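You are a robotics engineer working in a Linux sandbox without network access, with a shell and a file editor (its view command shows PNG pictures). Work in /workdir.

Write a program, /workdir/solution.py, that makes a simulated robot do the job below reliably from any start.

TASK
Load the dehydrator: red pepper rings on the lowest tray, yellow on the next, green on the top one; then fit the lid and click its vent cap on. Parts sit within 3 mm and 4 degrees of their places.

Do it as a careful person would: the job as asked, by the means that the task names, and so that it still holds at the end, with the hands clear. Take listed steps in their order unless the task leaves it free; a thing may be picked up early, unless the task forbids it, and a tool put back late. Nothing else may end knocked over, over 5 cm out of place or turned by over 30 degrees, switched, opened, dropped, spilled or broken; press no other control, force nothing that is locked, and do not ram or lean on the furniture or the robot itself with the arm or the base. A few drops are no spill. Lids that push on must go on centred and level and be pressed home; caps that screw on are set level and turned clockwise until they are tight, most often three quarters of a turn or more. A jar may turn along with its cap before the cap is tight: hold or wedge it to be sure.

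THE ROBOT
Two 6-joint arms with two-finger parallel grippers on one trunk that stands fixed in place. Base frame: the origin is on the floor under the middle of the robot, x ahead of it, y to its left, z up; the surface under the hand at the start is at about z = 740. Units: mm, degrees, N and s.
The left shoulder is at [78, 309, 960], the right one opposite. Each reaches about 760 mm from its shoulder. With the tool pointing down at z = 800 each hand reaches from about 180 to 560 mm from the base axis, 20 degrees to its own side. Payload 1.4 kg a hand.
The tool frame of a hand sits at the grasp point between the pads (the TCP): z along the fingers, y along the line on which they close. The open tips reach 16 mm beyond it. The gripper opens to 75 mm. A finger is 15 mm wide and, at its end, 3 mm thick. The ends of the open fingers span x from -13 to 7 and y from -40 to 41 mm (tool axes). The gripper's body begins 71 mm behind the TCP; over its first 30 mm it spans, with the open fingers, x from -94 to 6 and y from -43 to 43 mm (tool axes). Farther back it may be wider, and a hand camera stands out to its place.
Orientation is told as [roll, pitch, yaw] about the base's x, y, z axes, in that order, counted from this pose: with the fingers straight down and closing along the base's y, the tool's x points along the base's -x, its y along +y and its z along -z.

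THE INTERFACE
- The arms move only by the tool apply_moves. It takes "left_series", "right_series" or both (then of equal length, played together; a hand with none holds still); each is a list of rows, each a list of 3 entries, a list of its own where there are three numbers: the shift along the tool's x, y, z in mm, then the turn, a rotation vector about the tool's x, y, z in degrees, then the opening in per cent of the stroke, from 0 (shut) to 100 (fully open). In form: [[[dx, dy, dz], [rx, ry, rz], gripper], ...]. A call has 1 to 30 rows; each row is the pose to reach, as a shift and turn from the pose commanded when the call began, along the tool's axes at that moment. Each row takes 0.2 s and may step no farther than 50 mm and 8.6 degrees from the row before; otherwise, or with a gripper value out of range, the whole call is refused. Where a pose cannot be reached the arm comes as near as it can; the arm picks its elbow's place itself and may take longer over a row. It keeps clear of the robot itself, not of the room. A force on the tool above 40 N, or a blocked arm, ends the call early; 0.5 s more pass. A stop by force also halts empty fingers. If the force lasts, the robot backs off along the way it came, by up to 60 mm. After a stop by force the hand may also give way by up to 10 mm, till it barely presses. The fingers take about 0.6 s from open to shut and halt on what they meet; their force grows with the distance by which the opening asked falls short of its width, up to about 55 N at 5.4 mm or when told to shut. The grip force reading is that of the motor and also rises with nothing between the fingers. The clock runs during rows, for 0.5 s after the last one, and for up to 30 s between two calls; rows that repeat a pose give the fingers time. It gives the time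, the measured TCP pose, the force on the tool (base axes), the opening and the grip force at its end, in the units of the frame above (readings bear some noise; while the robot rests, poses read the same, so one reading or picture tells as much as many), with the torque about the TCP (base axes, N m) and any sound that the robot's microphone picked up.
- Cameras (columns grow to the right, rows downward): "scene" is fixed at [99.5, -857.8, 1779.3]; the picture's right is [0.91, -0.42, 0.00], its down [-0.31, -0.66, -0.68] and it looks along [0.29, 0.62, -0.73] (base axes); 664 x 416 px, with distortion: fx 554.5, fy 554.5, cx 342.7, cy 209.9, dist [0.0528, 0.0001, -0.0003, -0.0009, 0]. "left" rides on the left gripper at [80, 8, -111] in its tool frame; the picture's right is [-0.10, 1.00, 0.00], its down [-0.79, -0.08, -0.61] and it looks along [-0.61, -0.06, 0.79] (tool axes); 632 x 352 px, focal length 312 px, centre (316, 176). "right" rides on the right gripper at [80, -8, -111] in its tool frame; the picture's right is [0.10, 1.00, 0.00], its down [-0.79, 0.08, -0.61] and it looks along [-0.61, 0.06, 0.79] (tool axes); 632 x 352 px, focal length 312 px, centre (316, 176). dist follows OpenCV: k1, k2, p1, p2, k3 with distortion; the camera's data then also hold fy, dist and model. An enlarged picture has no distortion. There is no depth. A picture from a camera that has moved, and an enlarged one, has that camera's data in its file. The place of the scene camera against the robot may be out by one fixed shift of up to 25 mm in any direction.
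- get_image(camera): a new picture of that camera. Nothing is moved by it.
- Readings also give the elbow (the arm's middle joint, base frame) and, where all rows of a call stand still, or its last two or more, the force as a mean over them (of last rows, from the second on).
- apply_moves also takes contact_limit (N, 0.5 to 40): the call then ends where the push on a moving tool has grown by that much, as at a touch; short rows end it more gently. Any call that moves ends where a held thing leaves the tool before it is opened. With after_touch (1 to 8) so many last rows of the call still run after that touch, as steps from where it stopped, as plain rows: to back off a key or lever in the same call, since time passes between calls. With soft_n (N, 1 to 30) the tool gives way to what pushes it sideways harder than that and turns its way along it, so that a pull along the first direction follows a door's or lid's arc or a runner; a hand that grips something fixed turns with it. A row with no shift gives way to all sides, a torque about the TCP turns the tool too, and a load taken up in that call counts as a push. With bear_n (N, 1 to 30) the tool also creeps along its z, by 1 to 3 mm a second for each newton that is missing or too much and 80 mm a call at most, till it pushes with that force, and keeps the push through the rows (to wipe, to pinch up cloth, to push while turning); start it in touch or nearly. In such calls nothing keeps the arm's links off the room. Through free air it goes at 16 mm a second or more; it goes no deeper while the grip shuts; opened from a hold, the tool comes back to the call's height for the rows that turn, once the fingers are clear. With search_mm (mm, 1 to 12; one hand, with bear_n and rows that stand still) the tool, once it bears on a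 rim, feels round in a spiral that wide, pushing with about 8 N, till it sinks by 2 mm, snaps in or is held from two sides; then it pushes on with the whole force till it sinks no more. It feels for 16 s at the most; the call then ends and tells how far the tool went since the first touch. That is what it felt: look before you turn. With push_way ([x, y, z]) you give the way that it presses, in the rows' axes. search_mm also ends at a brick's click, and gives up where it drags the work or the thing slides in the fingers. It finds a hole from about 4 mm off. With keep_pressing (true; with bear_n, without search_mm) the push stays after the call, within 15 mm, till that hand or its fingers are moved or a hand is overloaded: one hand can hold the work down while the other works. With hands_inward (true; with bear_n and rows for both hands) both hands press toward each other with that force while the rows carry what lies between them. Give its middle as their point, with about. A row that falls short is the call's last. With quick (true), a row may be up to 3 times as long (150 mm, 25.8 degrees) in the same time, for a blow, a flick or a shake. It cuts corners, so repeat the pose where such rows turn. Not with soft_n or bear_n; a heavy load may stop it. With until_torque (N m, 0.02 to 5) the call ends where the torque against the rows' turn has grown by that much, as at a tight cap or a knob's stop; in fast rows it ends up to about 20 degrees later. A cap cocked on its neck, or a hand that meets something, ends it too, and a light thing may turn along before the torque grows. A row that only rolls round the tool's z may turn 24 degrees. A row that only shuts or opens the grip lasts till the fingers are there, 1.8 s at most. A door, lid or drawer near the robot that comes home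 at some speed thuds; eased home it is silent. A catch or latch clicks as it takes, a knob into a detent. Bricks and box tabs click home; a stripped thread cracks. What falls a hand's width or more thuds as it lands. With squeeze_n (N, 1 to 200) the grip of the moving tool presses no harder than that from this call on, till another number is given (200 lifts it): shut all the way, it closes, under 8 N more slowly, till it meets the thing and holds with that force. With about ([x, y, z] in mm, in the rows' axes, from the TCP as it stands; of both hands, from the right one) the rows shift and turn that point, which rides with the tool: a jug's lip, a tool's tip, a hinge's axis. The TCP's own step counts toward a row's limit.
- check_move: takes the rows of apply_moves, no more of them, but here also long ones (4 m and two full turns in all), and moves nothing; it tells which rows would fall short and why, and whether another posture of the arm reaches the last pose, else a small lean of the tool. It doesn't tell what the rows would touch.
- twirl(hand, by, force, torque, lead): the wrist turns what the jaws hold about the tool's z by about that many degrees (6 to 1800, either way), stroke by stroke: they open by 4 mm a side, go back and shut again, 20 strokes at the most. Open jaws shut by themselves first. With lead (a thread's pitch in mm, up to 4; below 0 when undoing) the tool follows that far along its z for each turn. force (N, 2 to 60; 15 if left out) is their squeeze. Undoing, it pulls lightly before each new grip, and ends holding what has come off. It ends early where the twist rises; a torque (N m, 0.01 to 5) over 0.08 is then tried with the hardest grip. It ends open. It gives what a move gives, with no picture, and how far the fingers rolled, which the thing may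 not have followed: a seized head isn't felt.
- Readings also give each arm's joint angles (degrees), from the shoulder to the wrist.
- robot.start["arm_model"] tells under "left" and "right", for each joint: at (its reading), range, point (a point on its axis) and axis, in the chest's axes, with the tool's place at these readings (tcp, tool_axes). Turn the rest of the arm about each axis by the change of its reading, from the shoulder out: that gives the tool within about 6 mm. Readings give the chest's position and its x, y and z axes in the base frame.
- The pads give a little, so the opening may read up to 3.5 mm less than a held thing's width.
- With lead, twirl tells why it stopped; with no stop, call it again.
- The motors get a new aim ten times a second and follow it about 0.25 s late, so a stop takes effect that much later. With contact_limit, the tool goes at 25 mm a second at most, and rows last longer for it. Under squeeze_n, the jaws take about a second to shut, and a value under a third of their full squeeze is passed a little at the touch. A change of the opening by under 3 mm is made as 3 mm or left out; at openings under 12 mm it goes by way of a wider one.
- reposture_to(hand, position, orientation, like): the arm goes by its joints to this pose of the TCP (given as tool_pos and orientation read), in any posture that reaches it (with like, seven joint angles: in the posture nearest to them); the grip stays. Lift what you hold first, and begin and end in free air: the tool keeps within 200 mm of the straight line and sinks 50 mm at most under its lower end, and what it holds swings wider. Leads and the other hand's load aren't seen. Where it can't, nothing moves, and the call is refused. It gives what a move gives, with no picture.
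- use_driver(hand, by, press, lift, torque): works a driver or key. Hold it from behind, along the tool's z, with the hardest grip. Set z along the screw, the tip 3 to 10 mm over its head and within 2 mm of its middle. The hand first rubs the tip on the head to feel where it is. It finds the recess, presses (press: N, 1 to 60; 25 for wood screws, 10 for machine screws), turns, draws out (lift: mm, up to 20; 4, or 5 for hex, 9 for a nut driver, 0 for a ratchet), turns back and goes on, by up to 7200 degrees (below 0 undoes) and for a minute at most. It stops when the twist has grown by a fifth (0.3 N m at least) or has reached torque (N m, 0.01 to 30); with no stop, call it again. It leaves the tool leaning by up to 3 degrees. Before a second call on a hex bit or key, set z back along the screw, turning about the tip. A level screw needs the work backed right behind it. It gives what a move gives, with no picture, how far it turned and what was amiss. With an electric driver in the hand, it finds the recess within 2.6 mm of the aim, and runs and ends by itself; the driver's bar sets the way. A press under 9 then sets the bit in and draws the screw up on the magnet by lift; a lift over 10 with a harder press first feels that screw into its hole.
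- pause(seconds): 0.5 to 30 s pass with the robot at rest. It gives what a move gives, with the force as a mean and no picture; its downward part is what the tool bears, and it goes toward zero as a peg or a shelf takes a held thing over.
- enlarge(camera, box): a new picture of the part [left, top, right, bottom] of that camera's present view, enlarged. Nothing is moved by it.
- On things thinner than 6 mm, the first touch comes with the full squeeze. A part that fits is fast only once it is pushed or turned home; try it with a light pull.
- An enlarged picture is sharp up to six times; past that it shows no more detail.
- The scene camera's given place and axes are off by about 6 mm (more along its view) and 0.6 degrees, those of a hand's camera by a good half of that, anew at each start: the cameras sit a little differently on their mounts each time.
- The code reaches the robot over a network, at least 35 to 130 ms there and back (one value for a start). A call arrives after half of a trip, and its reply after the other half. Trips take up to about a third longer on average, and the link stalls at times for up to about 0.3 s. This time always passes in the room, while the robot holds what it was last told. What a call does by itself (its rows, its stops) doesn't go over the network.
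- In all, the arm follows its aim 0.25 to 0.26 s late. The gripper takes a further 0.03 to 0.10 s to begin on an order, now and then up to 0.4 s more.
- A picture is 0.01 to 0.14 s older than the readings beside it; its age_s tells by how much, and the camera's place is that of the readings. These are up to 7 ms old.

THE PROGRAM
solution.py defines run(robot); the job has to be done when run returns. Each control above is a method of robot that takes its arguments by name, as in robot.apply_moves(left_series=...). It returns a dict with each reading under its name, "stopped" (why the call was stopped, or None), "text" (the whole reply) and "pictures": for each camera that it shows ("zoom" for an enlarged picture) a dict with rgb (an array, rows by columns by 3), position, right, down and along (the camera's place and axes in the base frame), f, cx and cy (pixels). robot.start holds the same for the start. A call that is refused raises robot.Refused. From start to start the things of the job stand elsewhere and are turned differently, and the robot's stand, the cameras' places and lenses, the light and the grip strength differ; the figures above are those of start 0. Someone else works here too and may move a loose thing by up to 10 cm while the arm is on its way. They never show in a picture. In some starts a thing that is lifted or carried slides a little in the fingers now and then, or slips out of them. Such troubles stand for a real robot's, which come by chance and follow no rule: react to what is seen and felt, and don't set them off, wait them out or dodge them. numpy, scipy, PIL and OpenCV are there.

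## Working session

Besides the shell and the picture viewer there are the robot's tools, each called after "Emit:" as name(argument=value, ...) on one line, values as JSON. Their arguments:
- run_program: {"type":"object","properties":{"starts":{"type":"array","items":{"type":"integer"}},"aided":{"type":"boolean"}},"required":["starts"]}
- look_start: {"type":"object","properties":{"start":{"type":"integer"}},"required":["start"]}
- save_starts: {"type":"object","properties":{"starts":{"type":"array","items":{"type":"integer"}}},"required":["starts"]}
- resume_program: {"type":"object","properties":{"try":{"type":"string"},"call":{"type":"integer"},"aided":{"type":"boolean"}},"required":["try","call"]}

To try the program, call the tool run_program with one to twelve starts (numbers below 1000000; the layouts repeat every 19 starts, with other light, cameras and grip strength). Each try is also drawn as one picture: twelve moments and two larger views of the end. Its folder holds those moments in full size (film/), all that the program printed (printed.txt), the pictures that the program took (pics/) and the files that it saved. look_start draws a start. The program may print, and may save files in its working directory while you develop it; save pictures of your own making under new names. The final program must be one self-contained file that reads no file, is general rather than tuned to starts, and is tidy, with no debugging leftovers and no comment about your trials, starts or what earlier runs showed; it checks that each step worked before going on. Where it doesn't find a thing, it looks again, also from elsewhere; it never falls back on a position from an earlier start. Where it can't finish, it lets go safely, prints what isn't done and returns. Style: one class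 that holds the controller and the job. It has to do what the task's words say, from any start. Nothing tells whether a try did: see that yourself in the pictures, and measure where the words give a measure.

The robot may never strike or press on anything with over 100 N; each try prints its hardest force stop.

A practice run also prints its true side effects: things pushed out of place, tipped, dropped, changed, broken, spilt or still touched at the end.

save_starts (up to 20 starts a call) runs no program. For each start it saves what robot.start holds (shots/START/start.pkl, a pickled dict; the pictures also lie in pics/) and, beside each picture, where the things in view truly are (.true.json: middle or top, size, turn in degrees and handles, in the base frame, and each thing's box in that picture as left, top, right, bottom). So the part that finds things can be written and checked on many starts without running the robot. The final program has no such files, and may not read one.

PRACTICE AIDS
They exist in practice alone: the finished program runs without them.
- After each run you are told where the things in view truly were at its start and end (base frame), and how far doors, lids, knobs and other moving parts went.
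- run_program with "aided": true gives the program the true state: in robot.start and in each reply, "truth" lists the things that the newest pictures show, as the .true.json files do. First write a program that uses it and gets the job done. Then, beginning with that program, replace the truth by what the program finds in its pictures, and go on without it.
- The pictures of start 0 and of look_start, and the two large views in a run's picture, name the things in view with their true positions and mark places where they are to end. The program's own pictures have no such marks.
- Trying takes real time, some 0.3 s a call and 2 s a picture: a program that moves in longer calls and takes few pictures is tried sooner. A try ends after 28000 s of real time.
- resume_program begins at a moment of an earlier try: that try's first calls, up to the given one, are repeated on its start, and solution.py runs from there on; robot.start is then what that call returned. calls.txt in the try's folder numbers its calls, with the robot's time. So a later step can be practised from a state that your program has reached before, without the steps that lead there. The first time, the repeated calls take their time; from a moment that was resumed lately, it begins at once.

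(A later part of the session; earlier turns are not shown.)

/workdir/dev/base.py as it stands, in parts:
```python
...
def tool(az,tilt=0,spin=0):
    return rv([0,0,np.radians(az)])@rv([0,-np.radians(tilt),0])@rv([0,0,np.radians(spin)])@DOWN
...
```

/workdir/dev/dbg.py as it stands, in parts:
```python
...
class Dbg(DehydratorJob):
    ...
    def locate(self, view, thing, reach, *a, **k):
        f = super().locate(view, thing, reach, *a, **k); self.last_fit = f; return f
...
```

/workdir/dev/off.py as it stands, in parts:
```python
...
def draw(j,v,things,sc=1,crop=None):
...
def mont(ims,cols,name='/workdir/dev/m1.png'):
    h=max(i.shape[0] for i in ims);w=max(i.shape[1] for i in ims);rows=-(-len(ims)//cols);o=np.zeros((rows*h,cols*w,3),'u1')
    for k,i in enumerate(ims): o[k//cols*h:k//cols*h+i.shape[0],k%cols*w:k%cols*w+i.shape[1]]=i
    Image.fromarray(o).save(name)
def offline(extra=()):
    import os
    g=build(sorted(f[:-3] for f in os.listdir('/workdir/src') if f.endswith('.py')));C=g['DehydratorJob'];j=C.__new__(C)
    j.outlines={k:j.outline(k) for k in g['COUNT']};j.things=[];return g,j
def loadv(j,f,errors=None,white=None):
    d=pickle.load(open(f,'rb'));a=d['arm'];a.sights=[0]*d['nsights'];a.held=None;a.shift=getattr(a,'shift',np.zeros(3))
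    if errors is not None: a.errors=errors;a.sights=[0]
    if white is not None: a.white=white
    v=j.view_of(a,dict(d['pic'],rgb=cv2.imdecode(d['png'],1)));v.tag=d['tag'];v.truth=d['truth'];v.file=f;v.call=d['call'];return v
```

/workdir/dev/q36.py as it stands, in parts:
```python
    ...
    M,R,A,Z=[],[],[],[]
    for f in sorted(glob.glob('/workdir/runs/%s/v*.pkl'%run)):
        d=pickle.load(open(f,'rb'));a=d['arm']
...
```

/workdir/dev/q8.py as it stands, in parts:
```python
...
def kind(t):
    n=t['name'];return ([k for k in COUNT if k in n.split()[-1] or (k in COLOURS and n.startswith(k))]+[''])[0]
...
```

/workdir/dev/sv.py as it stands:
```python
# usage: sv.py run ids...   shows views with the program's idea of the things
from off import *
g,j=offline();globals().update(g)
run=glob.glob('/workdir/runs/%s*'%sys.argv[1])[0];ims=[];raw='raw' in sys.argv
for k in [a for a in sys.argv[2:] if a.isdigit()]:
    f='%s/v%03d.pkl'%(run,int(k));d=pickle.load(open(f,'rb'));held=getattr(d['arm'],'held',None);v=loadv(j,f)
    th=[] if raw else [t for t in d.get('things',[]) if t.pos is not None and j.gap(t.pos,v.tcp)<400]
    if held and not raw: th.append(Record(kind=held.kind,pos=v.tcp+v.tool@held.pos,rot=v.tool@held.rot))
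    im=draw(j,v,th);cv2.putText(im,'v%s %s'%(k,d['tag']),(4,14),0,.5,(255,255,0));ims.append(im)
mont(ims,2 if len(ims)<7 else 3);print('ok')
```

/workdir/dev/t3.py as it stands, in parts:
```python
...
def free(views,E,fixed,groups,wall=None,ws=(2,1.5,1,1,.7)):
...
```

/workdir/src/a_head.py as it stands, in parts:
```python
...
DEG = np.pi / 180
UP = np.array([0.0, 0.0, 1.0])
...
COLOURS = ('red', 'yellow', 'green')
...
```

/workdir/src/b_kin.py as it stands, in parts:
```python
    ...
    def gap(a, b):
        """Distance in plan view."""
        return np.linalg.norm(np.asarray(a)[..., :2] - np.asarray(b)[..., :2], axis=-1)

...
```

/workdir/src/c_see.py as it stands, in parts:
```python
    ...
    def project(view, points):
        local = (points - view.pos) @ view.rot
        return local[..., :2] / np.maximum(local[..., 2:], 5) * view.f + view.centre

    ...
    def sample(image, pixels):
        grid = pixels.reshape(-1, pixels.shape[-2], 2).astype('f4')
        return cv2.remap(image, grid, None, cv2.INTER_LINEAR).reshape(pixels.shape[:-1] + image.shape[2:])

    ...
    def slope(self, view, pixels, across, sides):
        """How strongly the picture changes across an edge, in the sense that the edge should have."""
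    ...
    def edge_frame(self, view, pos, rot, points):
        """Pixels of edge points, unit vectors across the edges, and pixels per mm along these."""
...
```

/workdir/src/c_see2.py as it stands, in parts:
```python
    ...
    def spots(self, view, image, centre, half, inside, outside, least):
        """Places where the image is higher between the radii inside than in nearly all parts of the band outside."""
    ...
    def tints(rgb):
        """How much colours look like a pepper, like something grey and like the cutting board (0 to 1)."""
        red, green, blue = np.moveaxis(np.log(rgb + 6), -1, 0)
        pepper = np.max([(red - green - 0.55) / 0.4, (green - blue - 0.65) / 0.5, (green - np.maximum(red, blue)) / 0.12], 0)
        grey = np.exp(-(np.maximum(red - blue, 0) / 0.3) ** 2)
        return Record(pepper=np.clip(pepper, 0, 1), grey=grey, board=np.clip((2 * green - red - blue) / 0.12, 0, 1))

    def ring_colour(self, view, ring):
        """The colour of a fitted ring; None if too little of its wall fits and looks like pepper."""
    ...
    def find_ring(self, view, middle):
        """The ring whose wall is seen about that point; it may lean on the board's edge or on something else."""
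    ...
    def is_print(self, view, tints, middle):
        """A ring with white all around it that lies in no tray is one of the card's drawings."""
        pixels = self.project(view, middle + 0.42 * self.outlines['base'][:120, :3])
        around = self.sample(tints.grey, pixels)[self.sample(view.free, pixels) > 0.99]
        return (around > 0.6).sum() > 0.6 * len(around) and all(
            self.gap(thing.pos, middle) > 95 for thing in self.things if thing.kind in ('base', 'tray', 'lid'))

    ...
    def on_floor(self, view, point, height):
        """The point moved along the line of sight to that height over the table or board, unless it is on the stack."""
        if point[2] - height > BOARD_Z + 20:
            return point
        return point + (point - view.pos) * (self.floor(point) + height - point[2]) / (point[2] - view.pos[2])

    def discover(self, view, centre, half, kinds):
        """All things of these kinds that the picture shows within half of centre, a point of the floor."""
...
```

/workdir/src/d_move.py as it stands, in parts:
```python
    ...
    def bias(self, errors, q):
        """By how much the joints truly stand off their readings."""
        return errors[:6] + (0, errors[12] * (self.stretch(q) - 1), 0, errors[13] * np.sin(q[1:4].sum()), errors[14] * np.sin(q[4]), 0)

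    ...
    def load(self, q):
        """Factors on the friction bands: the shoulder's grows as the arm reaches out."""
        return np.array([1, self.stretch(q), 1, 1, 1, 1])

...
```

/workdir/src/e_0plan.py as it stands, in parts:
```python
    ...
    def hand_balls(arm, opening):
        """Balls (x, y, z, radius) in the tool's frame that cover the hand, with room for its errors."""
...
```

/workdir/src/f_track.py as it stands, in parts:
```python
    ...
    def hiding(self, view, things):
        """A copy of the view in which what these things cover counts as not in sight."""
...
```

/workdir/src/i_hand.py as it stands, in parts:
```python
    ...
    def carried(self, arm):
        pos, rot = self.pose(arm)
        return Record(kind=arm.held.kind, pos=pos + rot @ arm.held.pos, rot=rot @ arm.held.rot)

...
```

View /workdir/dev/m1.png

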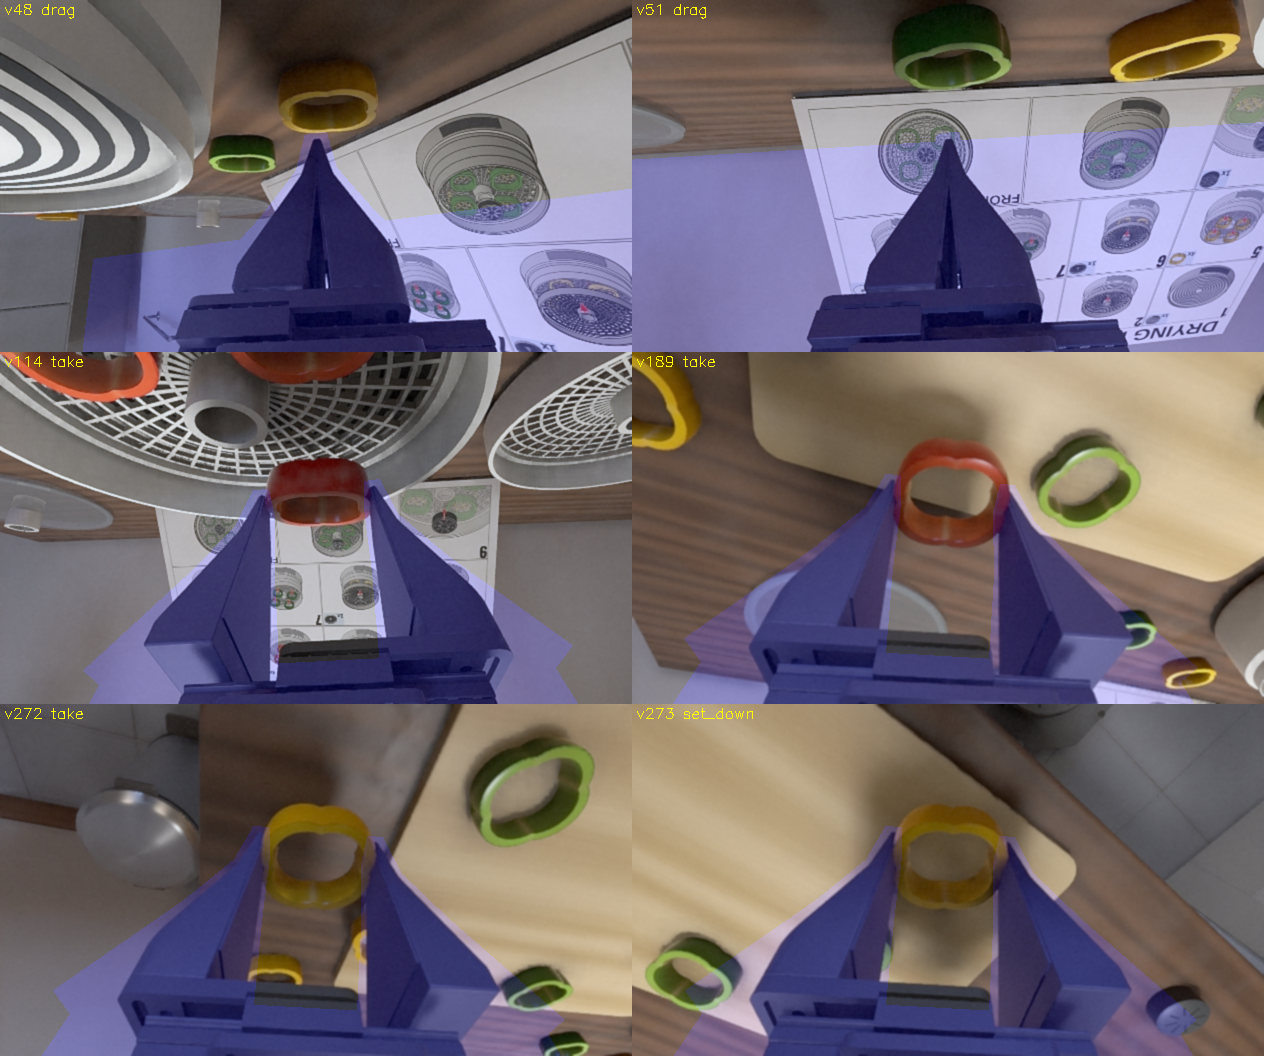

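```bash
cd /workdir && grep -n -A14 '^>drag 139' runs/025_start0/log.txt | cut -c1-330; grep -E '^[<>C]|!!|FAIL|END' runs/025_start0/log.txt | sed -n '/^>set_down 672/,$p' | grep -vE '^>(in_place|check_rings|guide|inspect)|^<check' | cut -c1-130 | head -50; ls runs/025_start0 | grep -v '^v'; ls runs/025_start0/pics | head -3
```

```text
51:>drag 139 green [676.   60.3 757.3] yaw 30.5 lean 1.1 cost 11.1 tilt 50
52-   refit v60 green [673.   63.8 757.1] yaw 31.7 lean 0.3 d [-3.   3.5 -0.2] m 0.94 s 1.00  | true [683.  56. 756.] -60.0 0
53->relay 145 yellow [674.5 169.1 758.4] yaw -47.5 lean 0.6
54->inspect 145 left yellow [674.5 169.1 758.4] yaw -47.5 lean 0.6
55->drag 147 yellow [678.7 168.1 756.1] yaw -48.0 lean 0.2 cost 10.6 tilt 40
56-   refit v62 yellow [682.4 168.4 756.7] yaw -47.7 lean 0.4 d [3.7 0.3 0.6] m 0.94 s 1.00  | true [684. 164. 756.] 42.0 0
57-  !! STOPPED 150 apply_moves stopped in row 10 (left hand): the force on the tool passed its limit at 40 N (the readings are from after the stop); the commanded pose is now the measured one
58-    mv 151 l dq [ 0.1  5.1 -5.  -0.3 -0.3 -0.1] err [ 0.41 -0.15  4.19 -4.58 -2.05 -0.17] xyz [ -0.1  -1.2 -14.6] FAIL
59-  !! STOPPED 152 apply_moves stopped in row 8 (left hand): the force on the tool passed its limit at 40 N (the readings are from after the stop); the commanded pose is now the measured one
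60-    mv 153 l dq [-0.4  1.5 -4.2  3.2  2.1  0.2] err [ 0.41 -0.18  5.46 -4.04 -1.52 -0.17] xyz [ -7.6   1.1 -23. ] FAIL
61->relay 155 yellow [622.4 272.4 756.7] yaw -47.7 lean 0.4
62->inspect 155 left yellow [622.4 272.4 756.7] yaw -47.7 lean 0.4
63-<inspect FAILED
64-CHECKPOINT 1_clear_base call 159 time 366.2
65->add_part 159 tray
>set_down 672 right yellow [320.   0. 766.] yaw -49.1 lean 0.0
>take 681 left yellow [316.1  -1.  768.4] yaw 38.8 lean 0.8 cost 2.8 tilt 0
>relay 707 yellow [ 538.3 -366.2  757.8] yaw 14.5 lean 17.9
>take 710 right yellow [ 540.8 -366.2  757.5] yaw 15.2 lean 16.4 cost 0.9 tilt 5
>set_down 719 right yellow [320.   0. 766.] yaw -49.1 lean 0.0
>take 728 left yellow [313.6  -2.4 769.3] yaw 38.2 lean 1.3 cost 4.2 tilt 5
   refit v352 tray [507.  173.2 858.1] yaw -69.6 lean 0.0 d [ 1.6 -1.2  0.8] m 0.35 s 0.53 FAIL | true [513. 167. 856.] -60.0 0
   refit v353 tray [500.3 174.6 854. ] yaw -69.6 lean 0.0 d [2.3 1.5 2. ] m 0.41 s 0.69 FAIL | true [513. 167. 856.] -60.0 0
   refit v354 tray [500.3 174.6 854. ] yaw -69.6 lean 0.0 d [ 6.5 -1.6  1.2] m 0.48 s 0.72 FAIL | true [513. 167. 856.] -60.0 0
>relay 1561 yellow [666.5 175.4 756.1] yaw -47.8 lean 0.1
<inspect FAILED
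>relay 1988 yellow [666.1 175.  756.1] yaw -46.5 lean 0.2
<relay FAILED
<inspect FAILED
END 2068 5059.1
calls.txt
ck_1_clear_base.pkl
ck_2_add_part.pkl
ck_2_add_rings.pkl
ck_3_add_part.pkl
ck_survey.pkl
film
film.png
log.txt
pics
printed.txt
solution.py
000_left.json
000_left.png
000_right.json
```

```bash
cd /workdir && grep -E '^[<>C]|!!|FAIL|END' runs/025_start6/log.txt | grep -vE '^>(in_place|check_rings|guide|inspect)|^<check' | cut -c1-150; tail -12 runs/025_start6/log.txt | cut -c1-200
```

```text
>survey 41
CHECKPOINT survey call 117 time 257.9
>clear_base 127
CHECKPOINT 1_clear_base call 127 time 282.4
>add_part 127 tray
>check_part 127 tray
>rehearse 131 cost 1.4 tilt 5
>take 136 left tray [403.2 613.3 775.7] yaw 0.0 lean 0.5 cost 1.4 tilt 5
>seat 146 left tray [519.1 361.2 829.5] yaw -29.5 lean 0.0
>check_part 156 tray
CHECKPOINT 2_add_part call 158 time 344.6
>add_rings 158 red
>take 162 left red [354.3 178.5 765.4] yaw -37.4 lean 1.3 cost 2.7 tilt 5
<in_place FAILED
>take 187 left red [479.7 321.5 815. ] yaw 1.3 lean 0.0 cost 6.7 tilt 0
>take 218 left red [352.1  91.  766.3] yaw 22.9 lean 0.7 cost 3.1 tilt 0
>take 249 left red [643.8 187.5 757.8] yaw 24.7 lean 0.9 cost 7.6 tilt 35
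   refit v118 red [643.6 186.5 797.7] yaw 24.7 lean 0.5 d [ 3.1  0.9 -0.6] m 0.65 s 0.70 FAIL | true [635. 189. 798.] -65.0 0
   refit v118 red [649.  189.  796.3] yaw 24.7 lean 0.5 d [-1.8 -1.4  0.7] m 0.64 s 0.70 FAIL | true [635. 189. 798.] -65.0 0
>set_aside 257 left
>set_down 257 left red [395. 570. 756.] yaw 38.9 lean 0.0
<take FAILED
>take 268 left red [393.5 566.8 757.8] yaw 40.7 lean 4.2 cost 4.7 tilt 5
>take 300 left red [ 434.1 -186.5  759.3] yaw -8.3 lean 1.4 cost 9.6 tilt 35
   refit v140 red [ 429.2 -183.6  790.9] yaw -8.5 lean 1.6 d [ 1.2 -1.9 -1.4] m 0.79 s 0.82 FAIL | true [ 424. -178.  786.] 82.0 1
   refit v140 red [ 428.9 -183.3  790.6] yaw -8.5 lean 1.6 d [ 1.4 -2.1 -1.1] m 0.79 s 0.81 FAIL | true [ 424. -178.  786.] 82.0 1
>set_aside 309 left
>set_down 309 left red [335. -60. 766.] yaw -52.6 lean 0.0
<take FAILED
>take 320 left red [338.6 -57.2 767.9] yaw 39.1 lean 1.5 cost 4.3 tilt 0
CHECKPOINT 2_add_rings call 355 time 669.4
>add_part 355 tray
>check_part 355 tray
>relay 357 tray [419.  846.1 777.8] yaw -0.0 lean 0.5
>take 359 left tray [418.9 847.4 778.9] yaw 0.0 lean 0.6 cost 6.9 tilt 45
<check_rings empty 0
CHECKPOINT 2_add_rings call 355 time 669.4
>add_part 355 tray
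>check_part 355 tray
   refit v163 tray [519.6 361.4 828.6] yaw -29.6 lean 0.0 d [-0.7 -1.8 -0.7] m 0.92 s 0.42  | true [510. 364. 829.] -30.0 0
>relay 357 tray [419.  846.1 777.8] yaw -0.0 lean 0.5
>inspect 357 left tray [419.  846.1 777.8] yaw -0.0 lean 0.5
>take 359 left tray [418.9 847.4 778.9] yaw 0.0 lean 0.6 cost 6.9 tilt 45
   refit v165 tray [418.2 849.3 779.9] yaw -3.3 lean 0.7 d [-0.7  1.9  1. ] m 0.82 s 0.80  | true [408. 846. 774.] 7.0 0
   refit v166 tray [420.  848.6 780. ] yaw -3.4 lean 0.6 d [ 1.8 -0.7  0.1] m 0.72 s 0.53  | true [408. 846. 774.] 7.0 0
   settle 2 moves [ 0.3 -0.2 -0.9] [ 0.1 -0.1 -0. ]
   grip 367 0 -> 33.1 28.8
```

```bash
cd /workdir/dev && cat > r1.py <<'E'
from off import *
g,j=offline();globals().update(g)
for f in sorted(glob.glob('/workdir/runs/025_start1/v0[34]*.pkl')):
    d=pickle.load(open(f,'rb'))
    if 78<=d['call']<=92:
        v=loadv(j,f);a=v.arm;b=j.hand_balls(a,75);p=v.tcp+b[:,:3]@v.tool.T
        k=(j.gap(p,a.axis)-b[:,3]).argmin()
        print(f[-8:],d['call'],a.name,v.q/DEG,'tcp',v.tcp,'cam',v.pos,'min',(j.gap(p,a.axis)-b[:,3]).min(),p[k])
for k in (60,61,62,63):
    v=loadv(j,'/workdir/runs/025_start0/v%03d.pkl'%k);print(k,v.call,v.q/DEG,(v.q+j.bias(v.arm.errors,v.q))/DEG,v.tcp,v.pos)
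E
python3 r1.py; grep -A24 'CHECKPOINT survey' ../runs/025_start6/log.txt | cut -c1-150;  grep -A2 'CHECKPOINT survey' ../runs/025_start0/log.txt | cut -c1-150; python3 sv.py 025_start0 59 60 61 62 63 64
```

```text
v036.pkl 79 right [  58.26   47.62   49.54 -125.92    4.19   -0.75] tcp [338.99 179.66 876.46] cam [282.98  63.09 934.65] min 388.75478872567703 [276.96  55.91 939.86]
v037.pkl 84 left [  13.1   -24.53  128.94 -127.92   -1.97    8.93] tcp [271.73 344.94 903.87] cam [157.46 320.42 965.3 ] min 63.103979547175854 [142.16 317.99 979.15]
v038.pkl 87 left [  13.44  -24.62  129.01 -127.98   -2.94    6.41] tcp [271.72 344.52 903.86] cam [156.38 324.94 965.06] min 63.209791945599264 [140.97 323.14 978.88]
v039.pkl 90 left [  12.57  -25.1   129.27 -128.17   -2.44    7.18] tcp [272.01 342.87 904.33] cam [156.29 322.95 964.72] min 62.5013186804202 [140.79 321.09 978.43]
v040.pkl 92 left [  4.66  29.68  70.68 -94.45  -1.29   4.72] tcp [396.22 328.38 910.98] cam [ 323.94  329.42 1021.47] min 237.94544762041875 [ 317.16  330.39 1041.09]
60 141 [ -27.01   69.67   31.83 -151.19   24.72   27.8 ] [ -27.01   70.49   31.25 -146.52   26.75   24.76] [666.    57.96 805.1 ] [529.9   43.94 811.45]
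61 147 [ -11.42   61.71   17.03 -103.65   -1.4     3.02] [-11.42  62.54  16.44 -99.15   0.59  -0.02] [592.91 193.29 889.54] [481.83 222.13 964.29]
62 149 [  -6.81   74.41   17.54 -128.28  -27.53  -32.26] [  -6.81   75.23   16.96 -123.69  -25.57  -35.3 ] [668.98 176.97 798.74] [587.78 282.46 830.96]
63 157 [  -2.44   52.68   36.81 -111.73   -2.29    2.73] [  -2.44   53.51   36.23 -107.25   -0.3    -0.31] [574.35 278.4  875.34] [463.94 291.13 955.39]
CHECKPOINT survey call 117 time 257.9
table [ 259.1  -247.64  943.1   972.36] card 754.1049265325771 board [ 304. -138.  572. -138.  572.  226.  304.  226.]
  thing base [519.1 360.4 802. ] yaw 0.0 lean 0.0
  thing green [ 643.2 -170.9  754.6] yaw -39.4 lean 1.3
  thing yellow [517.1 -81.9 764.4] yaw -48.2 lean 1.5
  thing yellow [430.9 -82.4 764.9] yaw 25.7 lean 1.2
  thing red [ 437.7 -184.3  755.9] yaw -7.5 lean 0.0
  thing yellow [542.4 134.  765.9] yaw -25.8 lean 0.2
  thing red [636.3 184.2 755.2] yaw 25.8 lean 0.7
  thing lid [704.3  11.4 775.1] yaw 0.0 lean 0.5
  thing red [352.8 179.7 766. ] yaw -38.3 lean 0.1
  thing green [440.7  93.8 765.8] yaw -25.5 lean 0.3
  thing red [352.4  91.5 765.6] yaw 25.0 lean 0.3
  thing yellow [409.9   1.8 765.7] yaw 9.7 lean 0.2
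  thing cap [360.8 450.1 755.5] yaw 29.7 lean 0.6
  thing tray [636.6 629.1 776. ] yaw 0.0 lean 0.3
  thing tray [403.1 614.2 775.5] yaw 0.0 lean 0.6
  thing tray [419.  846.1 777.8] yaw -0.0 lean 0.5
  thing green [ 357.5 -149.1  755.9] yaw -33.8 lean 0.3
   refit v55 base [519.5 362.3 803.4] yaw 0.0 lean 0.3 d [0.4 1.9 1.5] m 0.97 s 0.92  | true [509. 362. 802.] -89.0 0
   refit v56 base [520.5 360.8 801.6] yaw -0.0 lean 0.2 d [ 1.4  0.4 -0.3] m 0.94 s 0.86  | true [509. 362. 802.] -89.0 0
   refit v57 base [520.7 359.9 802.2] yaw -0.0 lean 0.1 d [ 1.6 -0.5  0.2] m 0.94 s 0.85  | true [509. 362. 802.] -89.0 0
   refit v58 base [520.6 360.6 801.8] yaw -0.0 lean 0.1 d [ 1.5  0.2 -0.2] m 0.95 s 0.87  | true [509. 362. 802.] -89.0 0
>clear_base 127
CHECKPOINT 1_clear_base call 127 time 282.4
CHECKPOINT survey call 103 time 234.1
table [ 229.19 -433.28  929.19  790.72] card 732.189234530882 board [ 262.   29.  283. -327.  554. -310.  533.   45.]
  thing base [501.2 174.7 802. ] yaw 0.0 lean 0.0
ok
```

View /workdir/dev/m1.png

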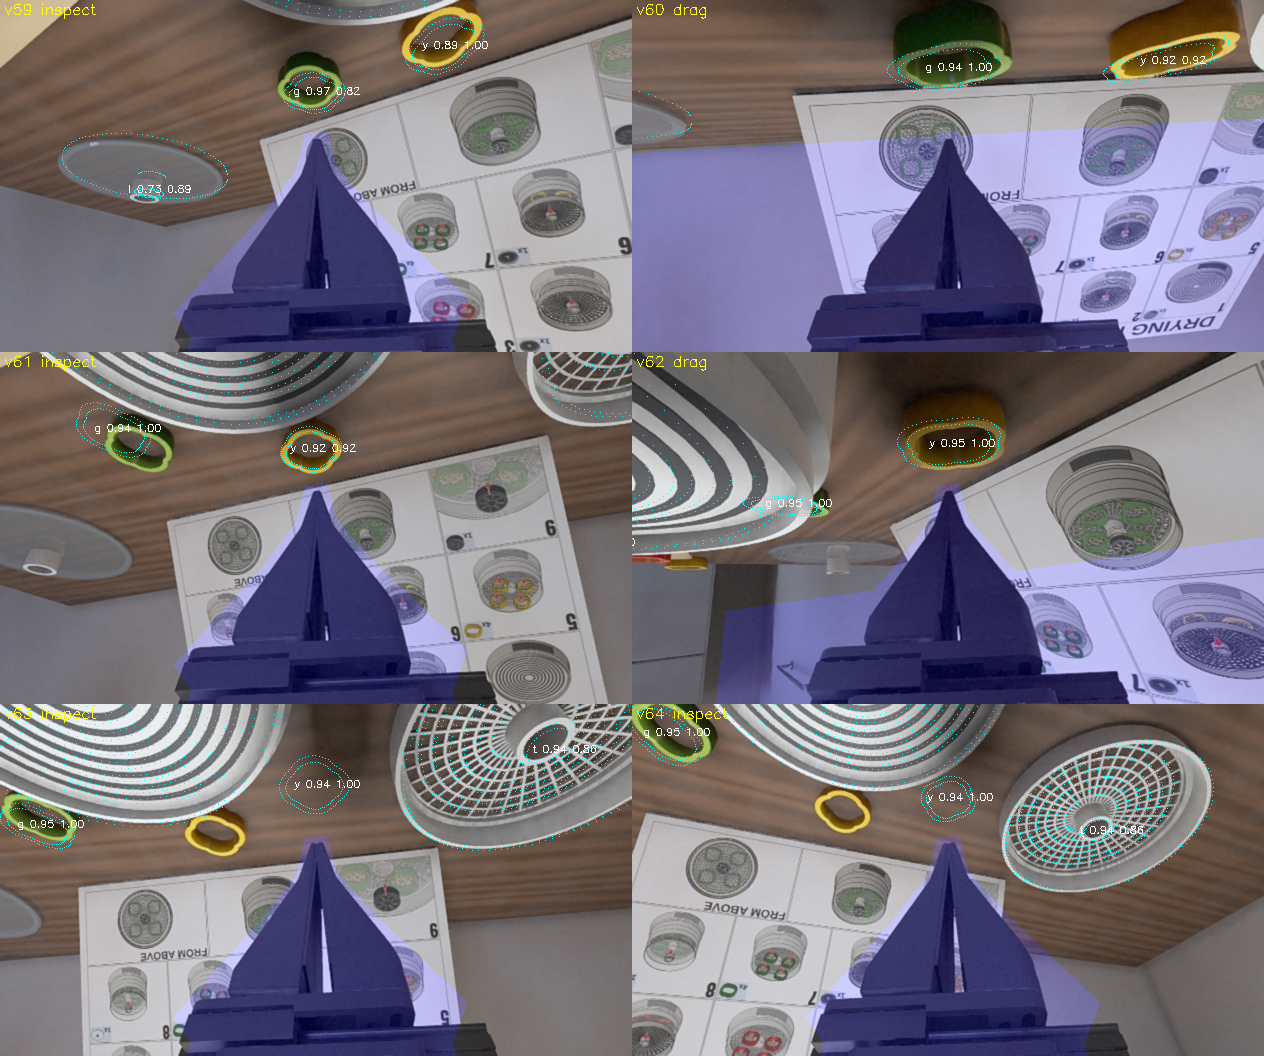

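```bash
cd /workdir/dev && cat > r2.py <<'E'
from off import *
g,j=offline();globals().update(g)
# profile of the ring's wall from silhouettes: edge strength by (dr, z) for outer-facing and inner-far points
acc={}
n=0
for run in ('025_start1','025_start2','025_start0'):
  for f in sorted(glob.glob('/workdir/runs/%s/v*.pkl'%run))[30:330]:
    d=pickle.load(open(f,'rb'))
    if d['tag'] not in('take','inspect','drag') or getattr(d['arm'],'held',None): continue
    v=loadv(j,f);j.things=d['things'];j.board=d['board'];j.stack=d['stack']
    for t in d['things']:
        if t.kind in COLOURS and not t.placed and np.linalg.norm(t.pos-v.pos)<230 and t.pos[2]<780:
            r=j.locate(v,t,5,(4,4*DEG))
            if r.match<.88 or r.shown<.8: continue
            n+=1
            O=j.outlines['red'][:144];eye=(v.pos-r.pos)@r.rot
            for name,P,sg in(('out',O[:72],1),('in',O[72:],-1)):
                e=eye-P[:,:3];fac=sg*(e*P[:,3:6]).sum(1)/np.linalg.norm(e,axis=1)
                for lo,hi in((.15,.4),(.4,.65),(.65,1)):
                    Q=P[(fac>lo)&(fac<=hi)]
                    if not len(Q):continue
                    for dr in np.arange(-3,3.1,.5):
                        S=Q.copy();S[:,:3]+=dr*S[:,3:6];S[:,2]=-16
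                        px,ac,_=j.edge_frame(v,r.pos,r.rot,S);w=j.sample(v.free,px)
                        a=acc.setdefault((name,lo,dr),[0,0]);a[0]+=(np.tanh(j.slope(v,px,ac,S[:,6:])/20)*w).sum();a[1]+=w.sum()
print(n)
for name in('out','in'):
    for lo in(.15,.4,.65): print(name,lo,np.array([acc[name,lo,dr][0]/acc[name,lo,dr][1] for dr in np.arange(-3,3.1,.5)]))
E
time python3 r2.py
cat > r3.py <<'E'
from off import *
g,j=offline();globals().update(g)
def ctx(run,k):
    f='/workdir/runs/%s/v%03d.pkl'%(run,k);d=pickle.load(open(f,'rb'));j.things=d['things'];j.board=d['board'];j.stack=d['stack'];return loadv(j,f)
for k in (63,64):
    v=j.hiding(ctx('025_start0',k),j.stack);c=np.array([622,272,745.]);t=j.tints(v.rgb)
    for m in j.spots(v,t.pepper,c+9*UP,140,(18,28),(37,44),0.0):
        r=j.find_ring(v,j.on_floor(v,m,8));print(k,m,j.is_print(v,t,m),r.pos,r.match,r.shown,j.ring_colour(v,r))
ims=[]
for k in range(25,54):
    v=ctx('025_start6',k);p=j.project(v,np.array([678,343,756.]))
    if 0<p[0]<632 and 0<p[1]<352 and v.free[int(p[1]),int(p[0])]:
        h=j.hiding(v,j.stack);im=draw(j,h,[np.array([678,343,756.])]);cv2.putText(im,str(k),(4,14),0,.5,(255,255,0));ims.append(im)
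print(len(ims));mont(ims[:9],3)
E
python3 r3.py
```

```text
43
out 0.15 [0.25 0.25 0.31 0.4  0.43 0.33 0.2  0.16 0.16 0.15 0.13 0.11 0.09]
out 0.4 [0.2  0.24 0.33 0.47 0.5  0.36 0.2  0.14 0.12 0.12 0.11 0.1  0.09]
out 0.65 [0.16 0.19 0.28 0.42 0.5  0.43 0.27 0.16 0.12 0.13 0.13 0.12 0.12]
in 0.15 [0.13 0.12 0.14 0.22 0.34 0.39 0.33 0.29 0.29 0.3  0.32 0.33 0.32]
in 0.4 [0.13 0.11 0.12 0.17 0.28 0.38 0.38 0.31 0.22 0.17 0.15 0.15 0.16]
in 0.65 [0.11 0.11 0.14 0.2  0.29 0.4  0.44 0.41 0.32 0.24 0.19 0.16 0.15]
63 [666.67 179.   754.  ] False [664.19 173.42 755.62] 0.9626168224299065 0.7430555555555556 yellow
63 [641.   216.33 754.  ] False [649.96 220.4  759.56] 0.2992125984251969 0.8819444444444444 None
63 [753. 319. 754.] True [766.01 312.79 755.87] 0.49557522123893805 0.7847222222222222 None
63 [711. 298. 754.] False [726.47 301.93 755.89] 0.31666666666666665 0.8333333333333334 None
63 [711.   363.33 754.  ] True [722.36 368.72 755.99] 0.4375 1.0 None
63 [708.67 172.   754.  ] False [709.95 170.6  755.96] 0.3055555555555556 1.0 None
63 [662.   393.67 754.  ] False [661.25 399.51 755.8 ] 0.4027777777777778 1.0 None
63 [601.33 363.33 754.  ] False [608.66 370.27 759.47] 0.4236111111111111 1.0 None
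63 [610.67 405.33 754.  ] False [616.33 402.98 755.05] 0.4305555555555556 1.0 None
63 [671.33 347.   754.  ] False [676.91 352.86 755.97] 0.3472222222222222 1.0 None
63 [599. 319. 754.] False [598.38 314.84 759.2 ] 0.375 1.0 None
63 [664.33 265.33 754.  ] False [668.58 262.65 759.09] 0.34513274336283184 0.7847222222222222 None
63 [613.   274.67 754.  ] False [619.97 276.42 758.66] 0.2777777777777778 1.0 None
64 [671.33 176.67 754.  ] False [667.73 172.18 756.22] 0.7829457364341085 0.8958333333333334 yellow
64 [655.   216.33 754.  ] False [656.71 217.18 756.01] 0.2773109243697479 0.8263888888888888 None
64 [715.67 363.33 754.  ] False [720.15 370.19 755.98] 0.33587786259541985 0.9097222222222222 None
64 [713.33 169.67 754.  ] False [714.37 172.68 755.9 ] 0.3125 1.0 None
64 [664.33 384.33 754.  ] False [671.21 383.12 756.15] 0.5 1.0 None
64 [594.33 407.67 754.  ] False [601.08 406.09 756.07] 0.4375 1.0 None
64 [671.33 337.67 754.  ] False [683.9  337.28 755.96] 0.3923076923076923 0.9027777777777778 None
64 [627.   351.67 754.  ] False [628.67 361.25 756.  ] 0.4583333333333333 1.0 None
64 [582.67 365.67 754.  ] False [583.54 374.07 755.98] 0.4861111111111111 1.0 None
64 [594.33 321.33 754.  ] False [598.4  331.63 756.1 ] 0.1875 1.0 None
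64 [536. 382. 754.] False [539.45 392.46 755.92] 0.2916666666666667 1.0 None
64 [631.67 256.   754.  ] False [643.38 261.48 755.9 ] 0.2152777777777778 1.0 None
64 [671.33 272.33 754.  ] False [679.92 267.71 756.06] 0.2549019607843137 0.7083333333333334 None
64 [741.33 204.67 754.  ] True [742.15 204.47 755.81] 0.3541666666666667 1.0 None
14
real	0m5.592s
user	0m5.308s
sys	0m0.436s
```

View /workdir/dev/m1.png

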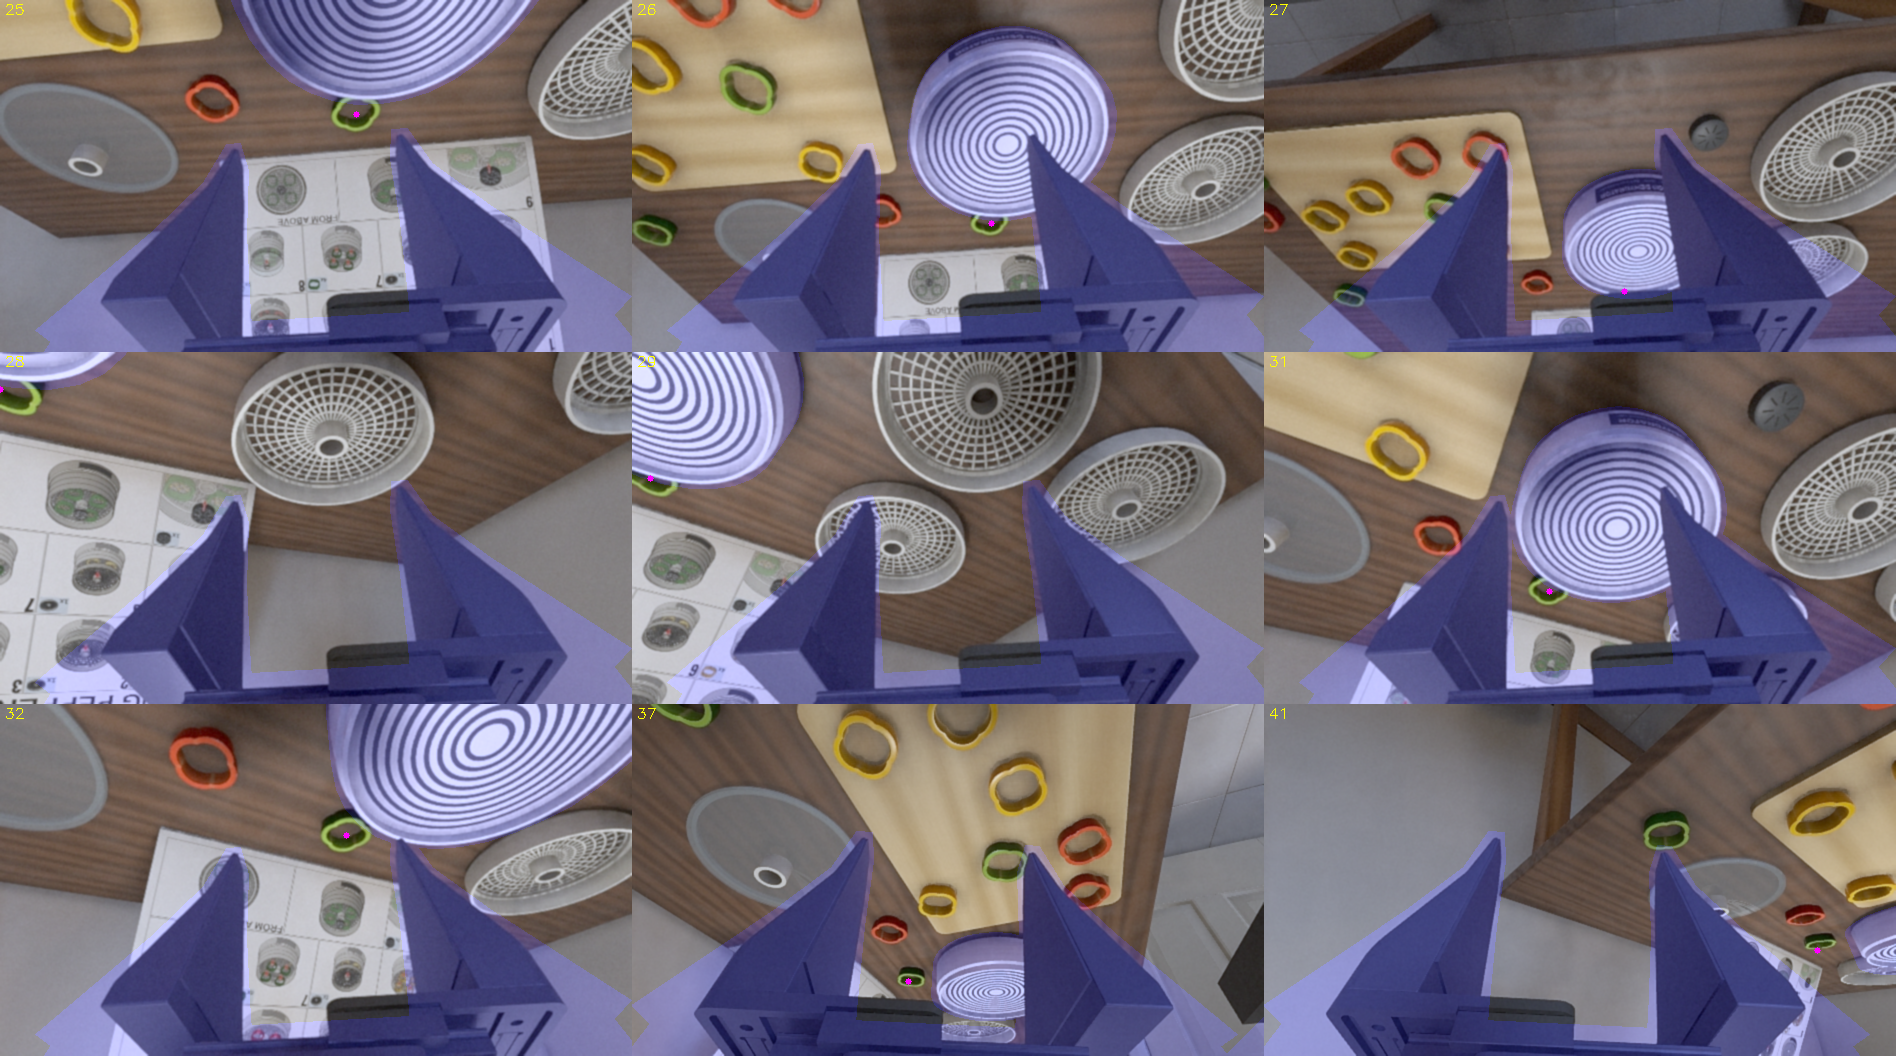

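```bash
cd /workdir/dev && cat > r3.py <<'E'
from off import *
g,j=offline();globals().update(g)
def ctx(run,k):
    f='/workdir/runs/%s/v%03d.pkl'%(run,k);d=pickle.load(open(f,'rb'));j.things=d['things'];j.board=d['board'];j.stack=d['stack'];return loadv(j,f)
for k in (25,31,32):
    v=j.hiding(ctx('025_start6',k),j.stack);c=np.array([678,343,745.]);t=j.tints(v.rgb)
    for m in j.spots(v,t.pepper,c+9*UP,30,(18,28),(37,44),0.0)[:2]:
        r=j.find_ring(v,j.on_floor(v,m,8));print(k,m,j.is_print(v,t,m),r.pos,r.match,r.shown,j.ring_colour(v,r))
    print(len(j.spots(v,t.pepper,c+9*UP,30,(18,28),(37,44),0.25)), v.arm.white)
    outer, inner = j.outlines['red'][:144, :3].reshape(2, -1, 3)
    print(j.sample(v.rgb,j.project(v,r.pos+(outer+inner)/2@r.rot.T))[::8].round())
    Image.fromarray((t.pepper*255).astype('u1')).save('m2.png') if k==25 else 0
E
python3 r3.py
```

```text
25 [683.33 334.33 754.  ] False [682.51 339.71 755.95] 0.3211009174311927 0.7569444444444444 None
1 [0.89 0.98 1.17]
[[ 70.  61.  37.]
 [ 80.  83.  35.]
 [123. 151.  62.]
 [102. 126.  44.]
 [ 55.  48.  37.]
 [ 70.  64.  47.]
 [119. 153.  59.]
 [125. 158.  62.]
 [ 83.  71.  47.]]
31 [688.   336.67 754.  ] False [682.74 340.01 755.94] 0.25510204081632654 0.6805555555555556 None
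1 [0.89 0.98 1.17]
[[ 88.  92.  42.]
 [ 92.  99.  44.]
 [125. 141.  72.]
 [ 56.  71.  13.]
 [186. 194. 199.]
 [106. 104.  95.]
 [120. 150.  65.]
 [115. 137.  63.]
 [ 72.  57.  41.]]
32 [676.33 341.33 754.  ] False [678.34 342.46 755.94] 0.4649122807017544 0.7916666666666666 green
1 [0.89 0.98 1.17]
[[142. 174.  80.]
 [128. 155.  68.]
 [131. 150.  75.]
 [129. 157.  66.]
 [123. 150.  53.]
 [120. 157.  56.]
 [129. 165.  71.]
 [132. 166.  71.]
 [136. 171.  67.]]
```

```bash
cd /workdir/dev && cat > r4.py <<'E'
# ring detection benchmark
from off import *
import collections
g,j=offline();globals().update(g)
def ctx(f):
    d=pickle.load(open(f,'rb'));j.things=d['things'];j.board=d['board'];j.stack=d['stack'];h=getattr(d['arm'],'held',None);return loadv(j,f),d,h
runs=sys.argv[1:] or ['025_start0','025_start1','025_start2','025_start6']
t0=time.time()
for run in runs:
    fs=sorted(glob.glob('/workdir/runs/%s/v*.pkl'%run));hit=miss=false=wrong=0;M=[];H=[];ms=[];fl=[]
    board=pickle.load(open(fs[60],'rb'))['board'];things=pickle.load(open(fs[60],'rb'))['things']
    for f in fs[17:320]:
        v,d,held=ctx(f);j.board=board
        if not v.truth: continue
        T=[(t['name'].split()[0],np.array(t['centre'])+8*UP) for t in v.truth if 'ring' in t['name']]
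        if held and held.kind in COLOURS:
            if d['tag'] in('take','set_down') :
                v.arm.held=held;r=j.carried(v.arm);r2=j.locate(v,r,6,(5,6*DEG),np.arange(-15,16,5)*DEG);H.append(r2.match*(j.ring_colour(v,r2)==held.kind))
        elif d['tag'] in('survey','inspect') and int(f[-7:-4])<150:
            if d['tag']=='survey': j.things=things
            h=j.hiding(v,j.stack);ray=v.rot@(0,-.233,.972);c=v.pos+ray*(745-v.pos[2])/ray[2];half=250 if d['tag']=='survey' else 140
            F=j.discover(h,c,half,COLOURS)
            for k,p in T:
                px=j.project(h,p+j.outlines['red'][:72,:3])
                if p[2]>775 or j.gap(p,c)>half-30 or j.sample(h.free,np.clip(px,-99,9999)).mean()<.8: continue
                m=[r for r in F if j.gap(r.pos,p)<28]
                if m: hit+=1;M.append(m[0].match);wrong+=m[0].kind!=k
                else: miss+=1;ms.append((int(f[-7:-4]),k[0],*p[:2].astype(int).tolist()))
            for r in F:
                if all(j.gap(r.pos,p)>30 for k,p in T): false+=1;fl.append((int(f[-7:-4]),r.kind[0],*r.pos[:2].astype(int).tolist(),round(float(r.match),2)))
    print(run,'hit',hit,'miss',miss,'wrong',wrong,'false',false,'match',np.percentile(M,[5,25,50]),'held',len(H),np.percentile(H,[0,10,25,50]));print('  miss',ms[:8]);print('  false',fl[:8])
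print(time.time()-t0)
E
python3 r4.py
```

```text
025_start0 hit 44 miss 7 wrong 0 false 1 match [0.52 0.78 0.93] held 38 [0.   0.53 0.72 0.75]
  miss [(20, 'r', 420, -213), (22, 'g', 683, 56), (23, 'g', 683, 56), (34, 'y', 684, 164), (34, 'g', 683, 56), (56, 'y', 684, 164), (110, 'y', 459, -300)]
  false [(110, 'y', 463, -331, 0.59)]
025_start1 hit 22 miss 0 wrong 0 false 0 match [0.74 0.85 0.89] held 33 [0.   0.64 0.68 0.73]
  miss []
  false []
025_start2 hit 22 miss 2 wrong 0 false 0 match [0.76 0.9  0.95] held 32 [0.   0.59 0.65 0.67]
  miss [(31, 'g', 471, 48), (34, 'g', 471, 48)]
  false []
025_start6 hit 67 miss 5 wrong 0 false 0 match [0.52 0.79 0.92] held 14 [0.   0.13 0.54 0.61]
  miss [(25, 'r', 635, 190), (43, 'r', 635, 190), (44, 'r', 635, 190), (54, 'g', 351, -144), (143, 'g', 351, -144)]
  false []
52.01030993461609
```

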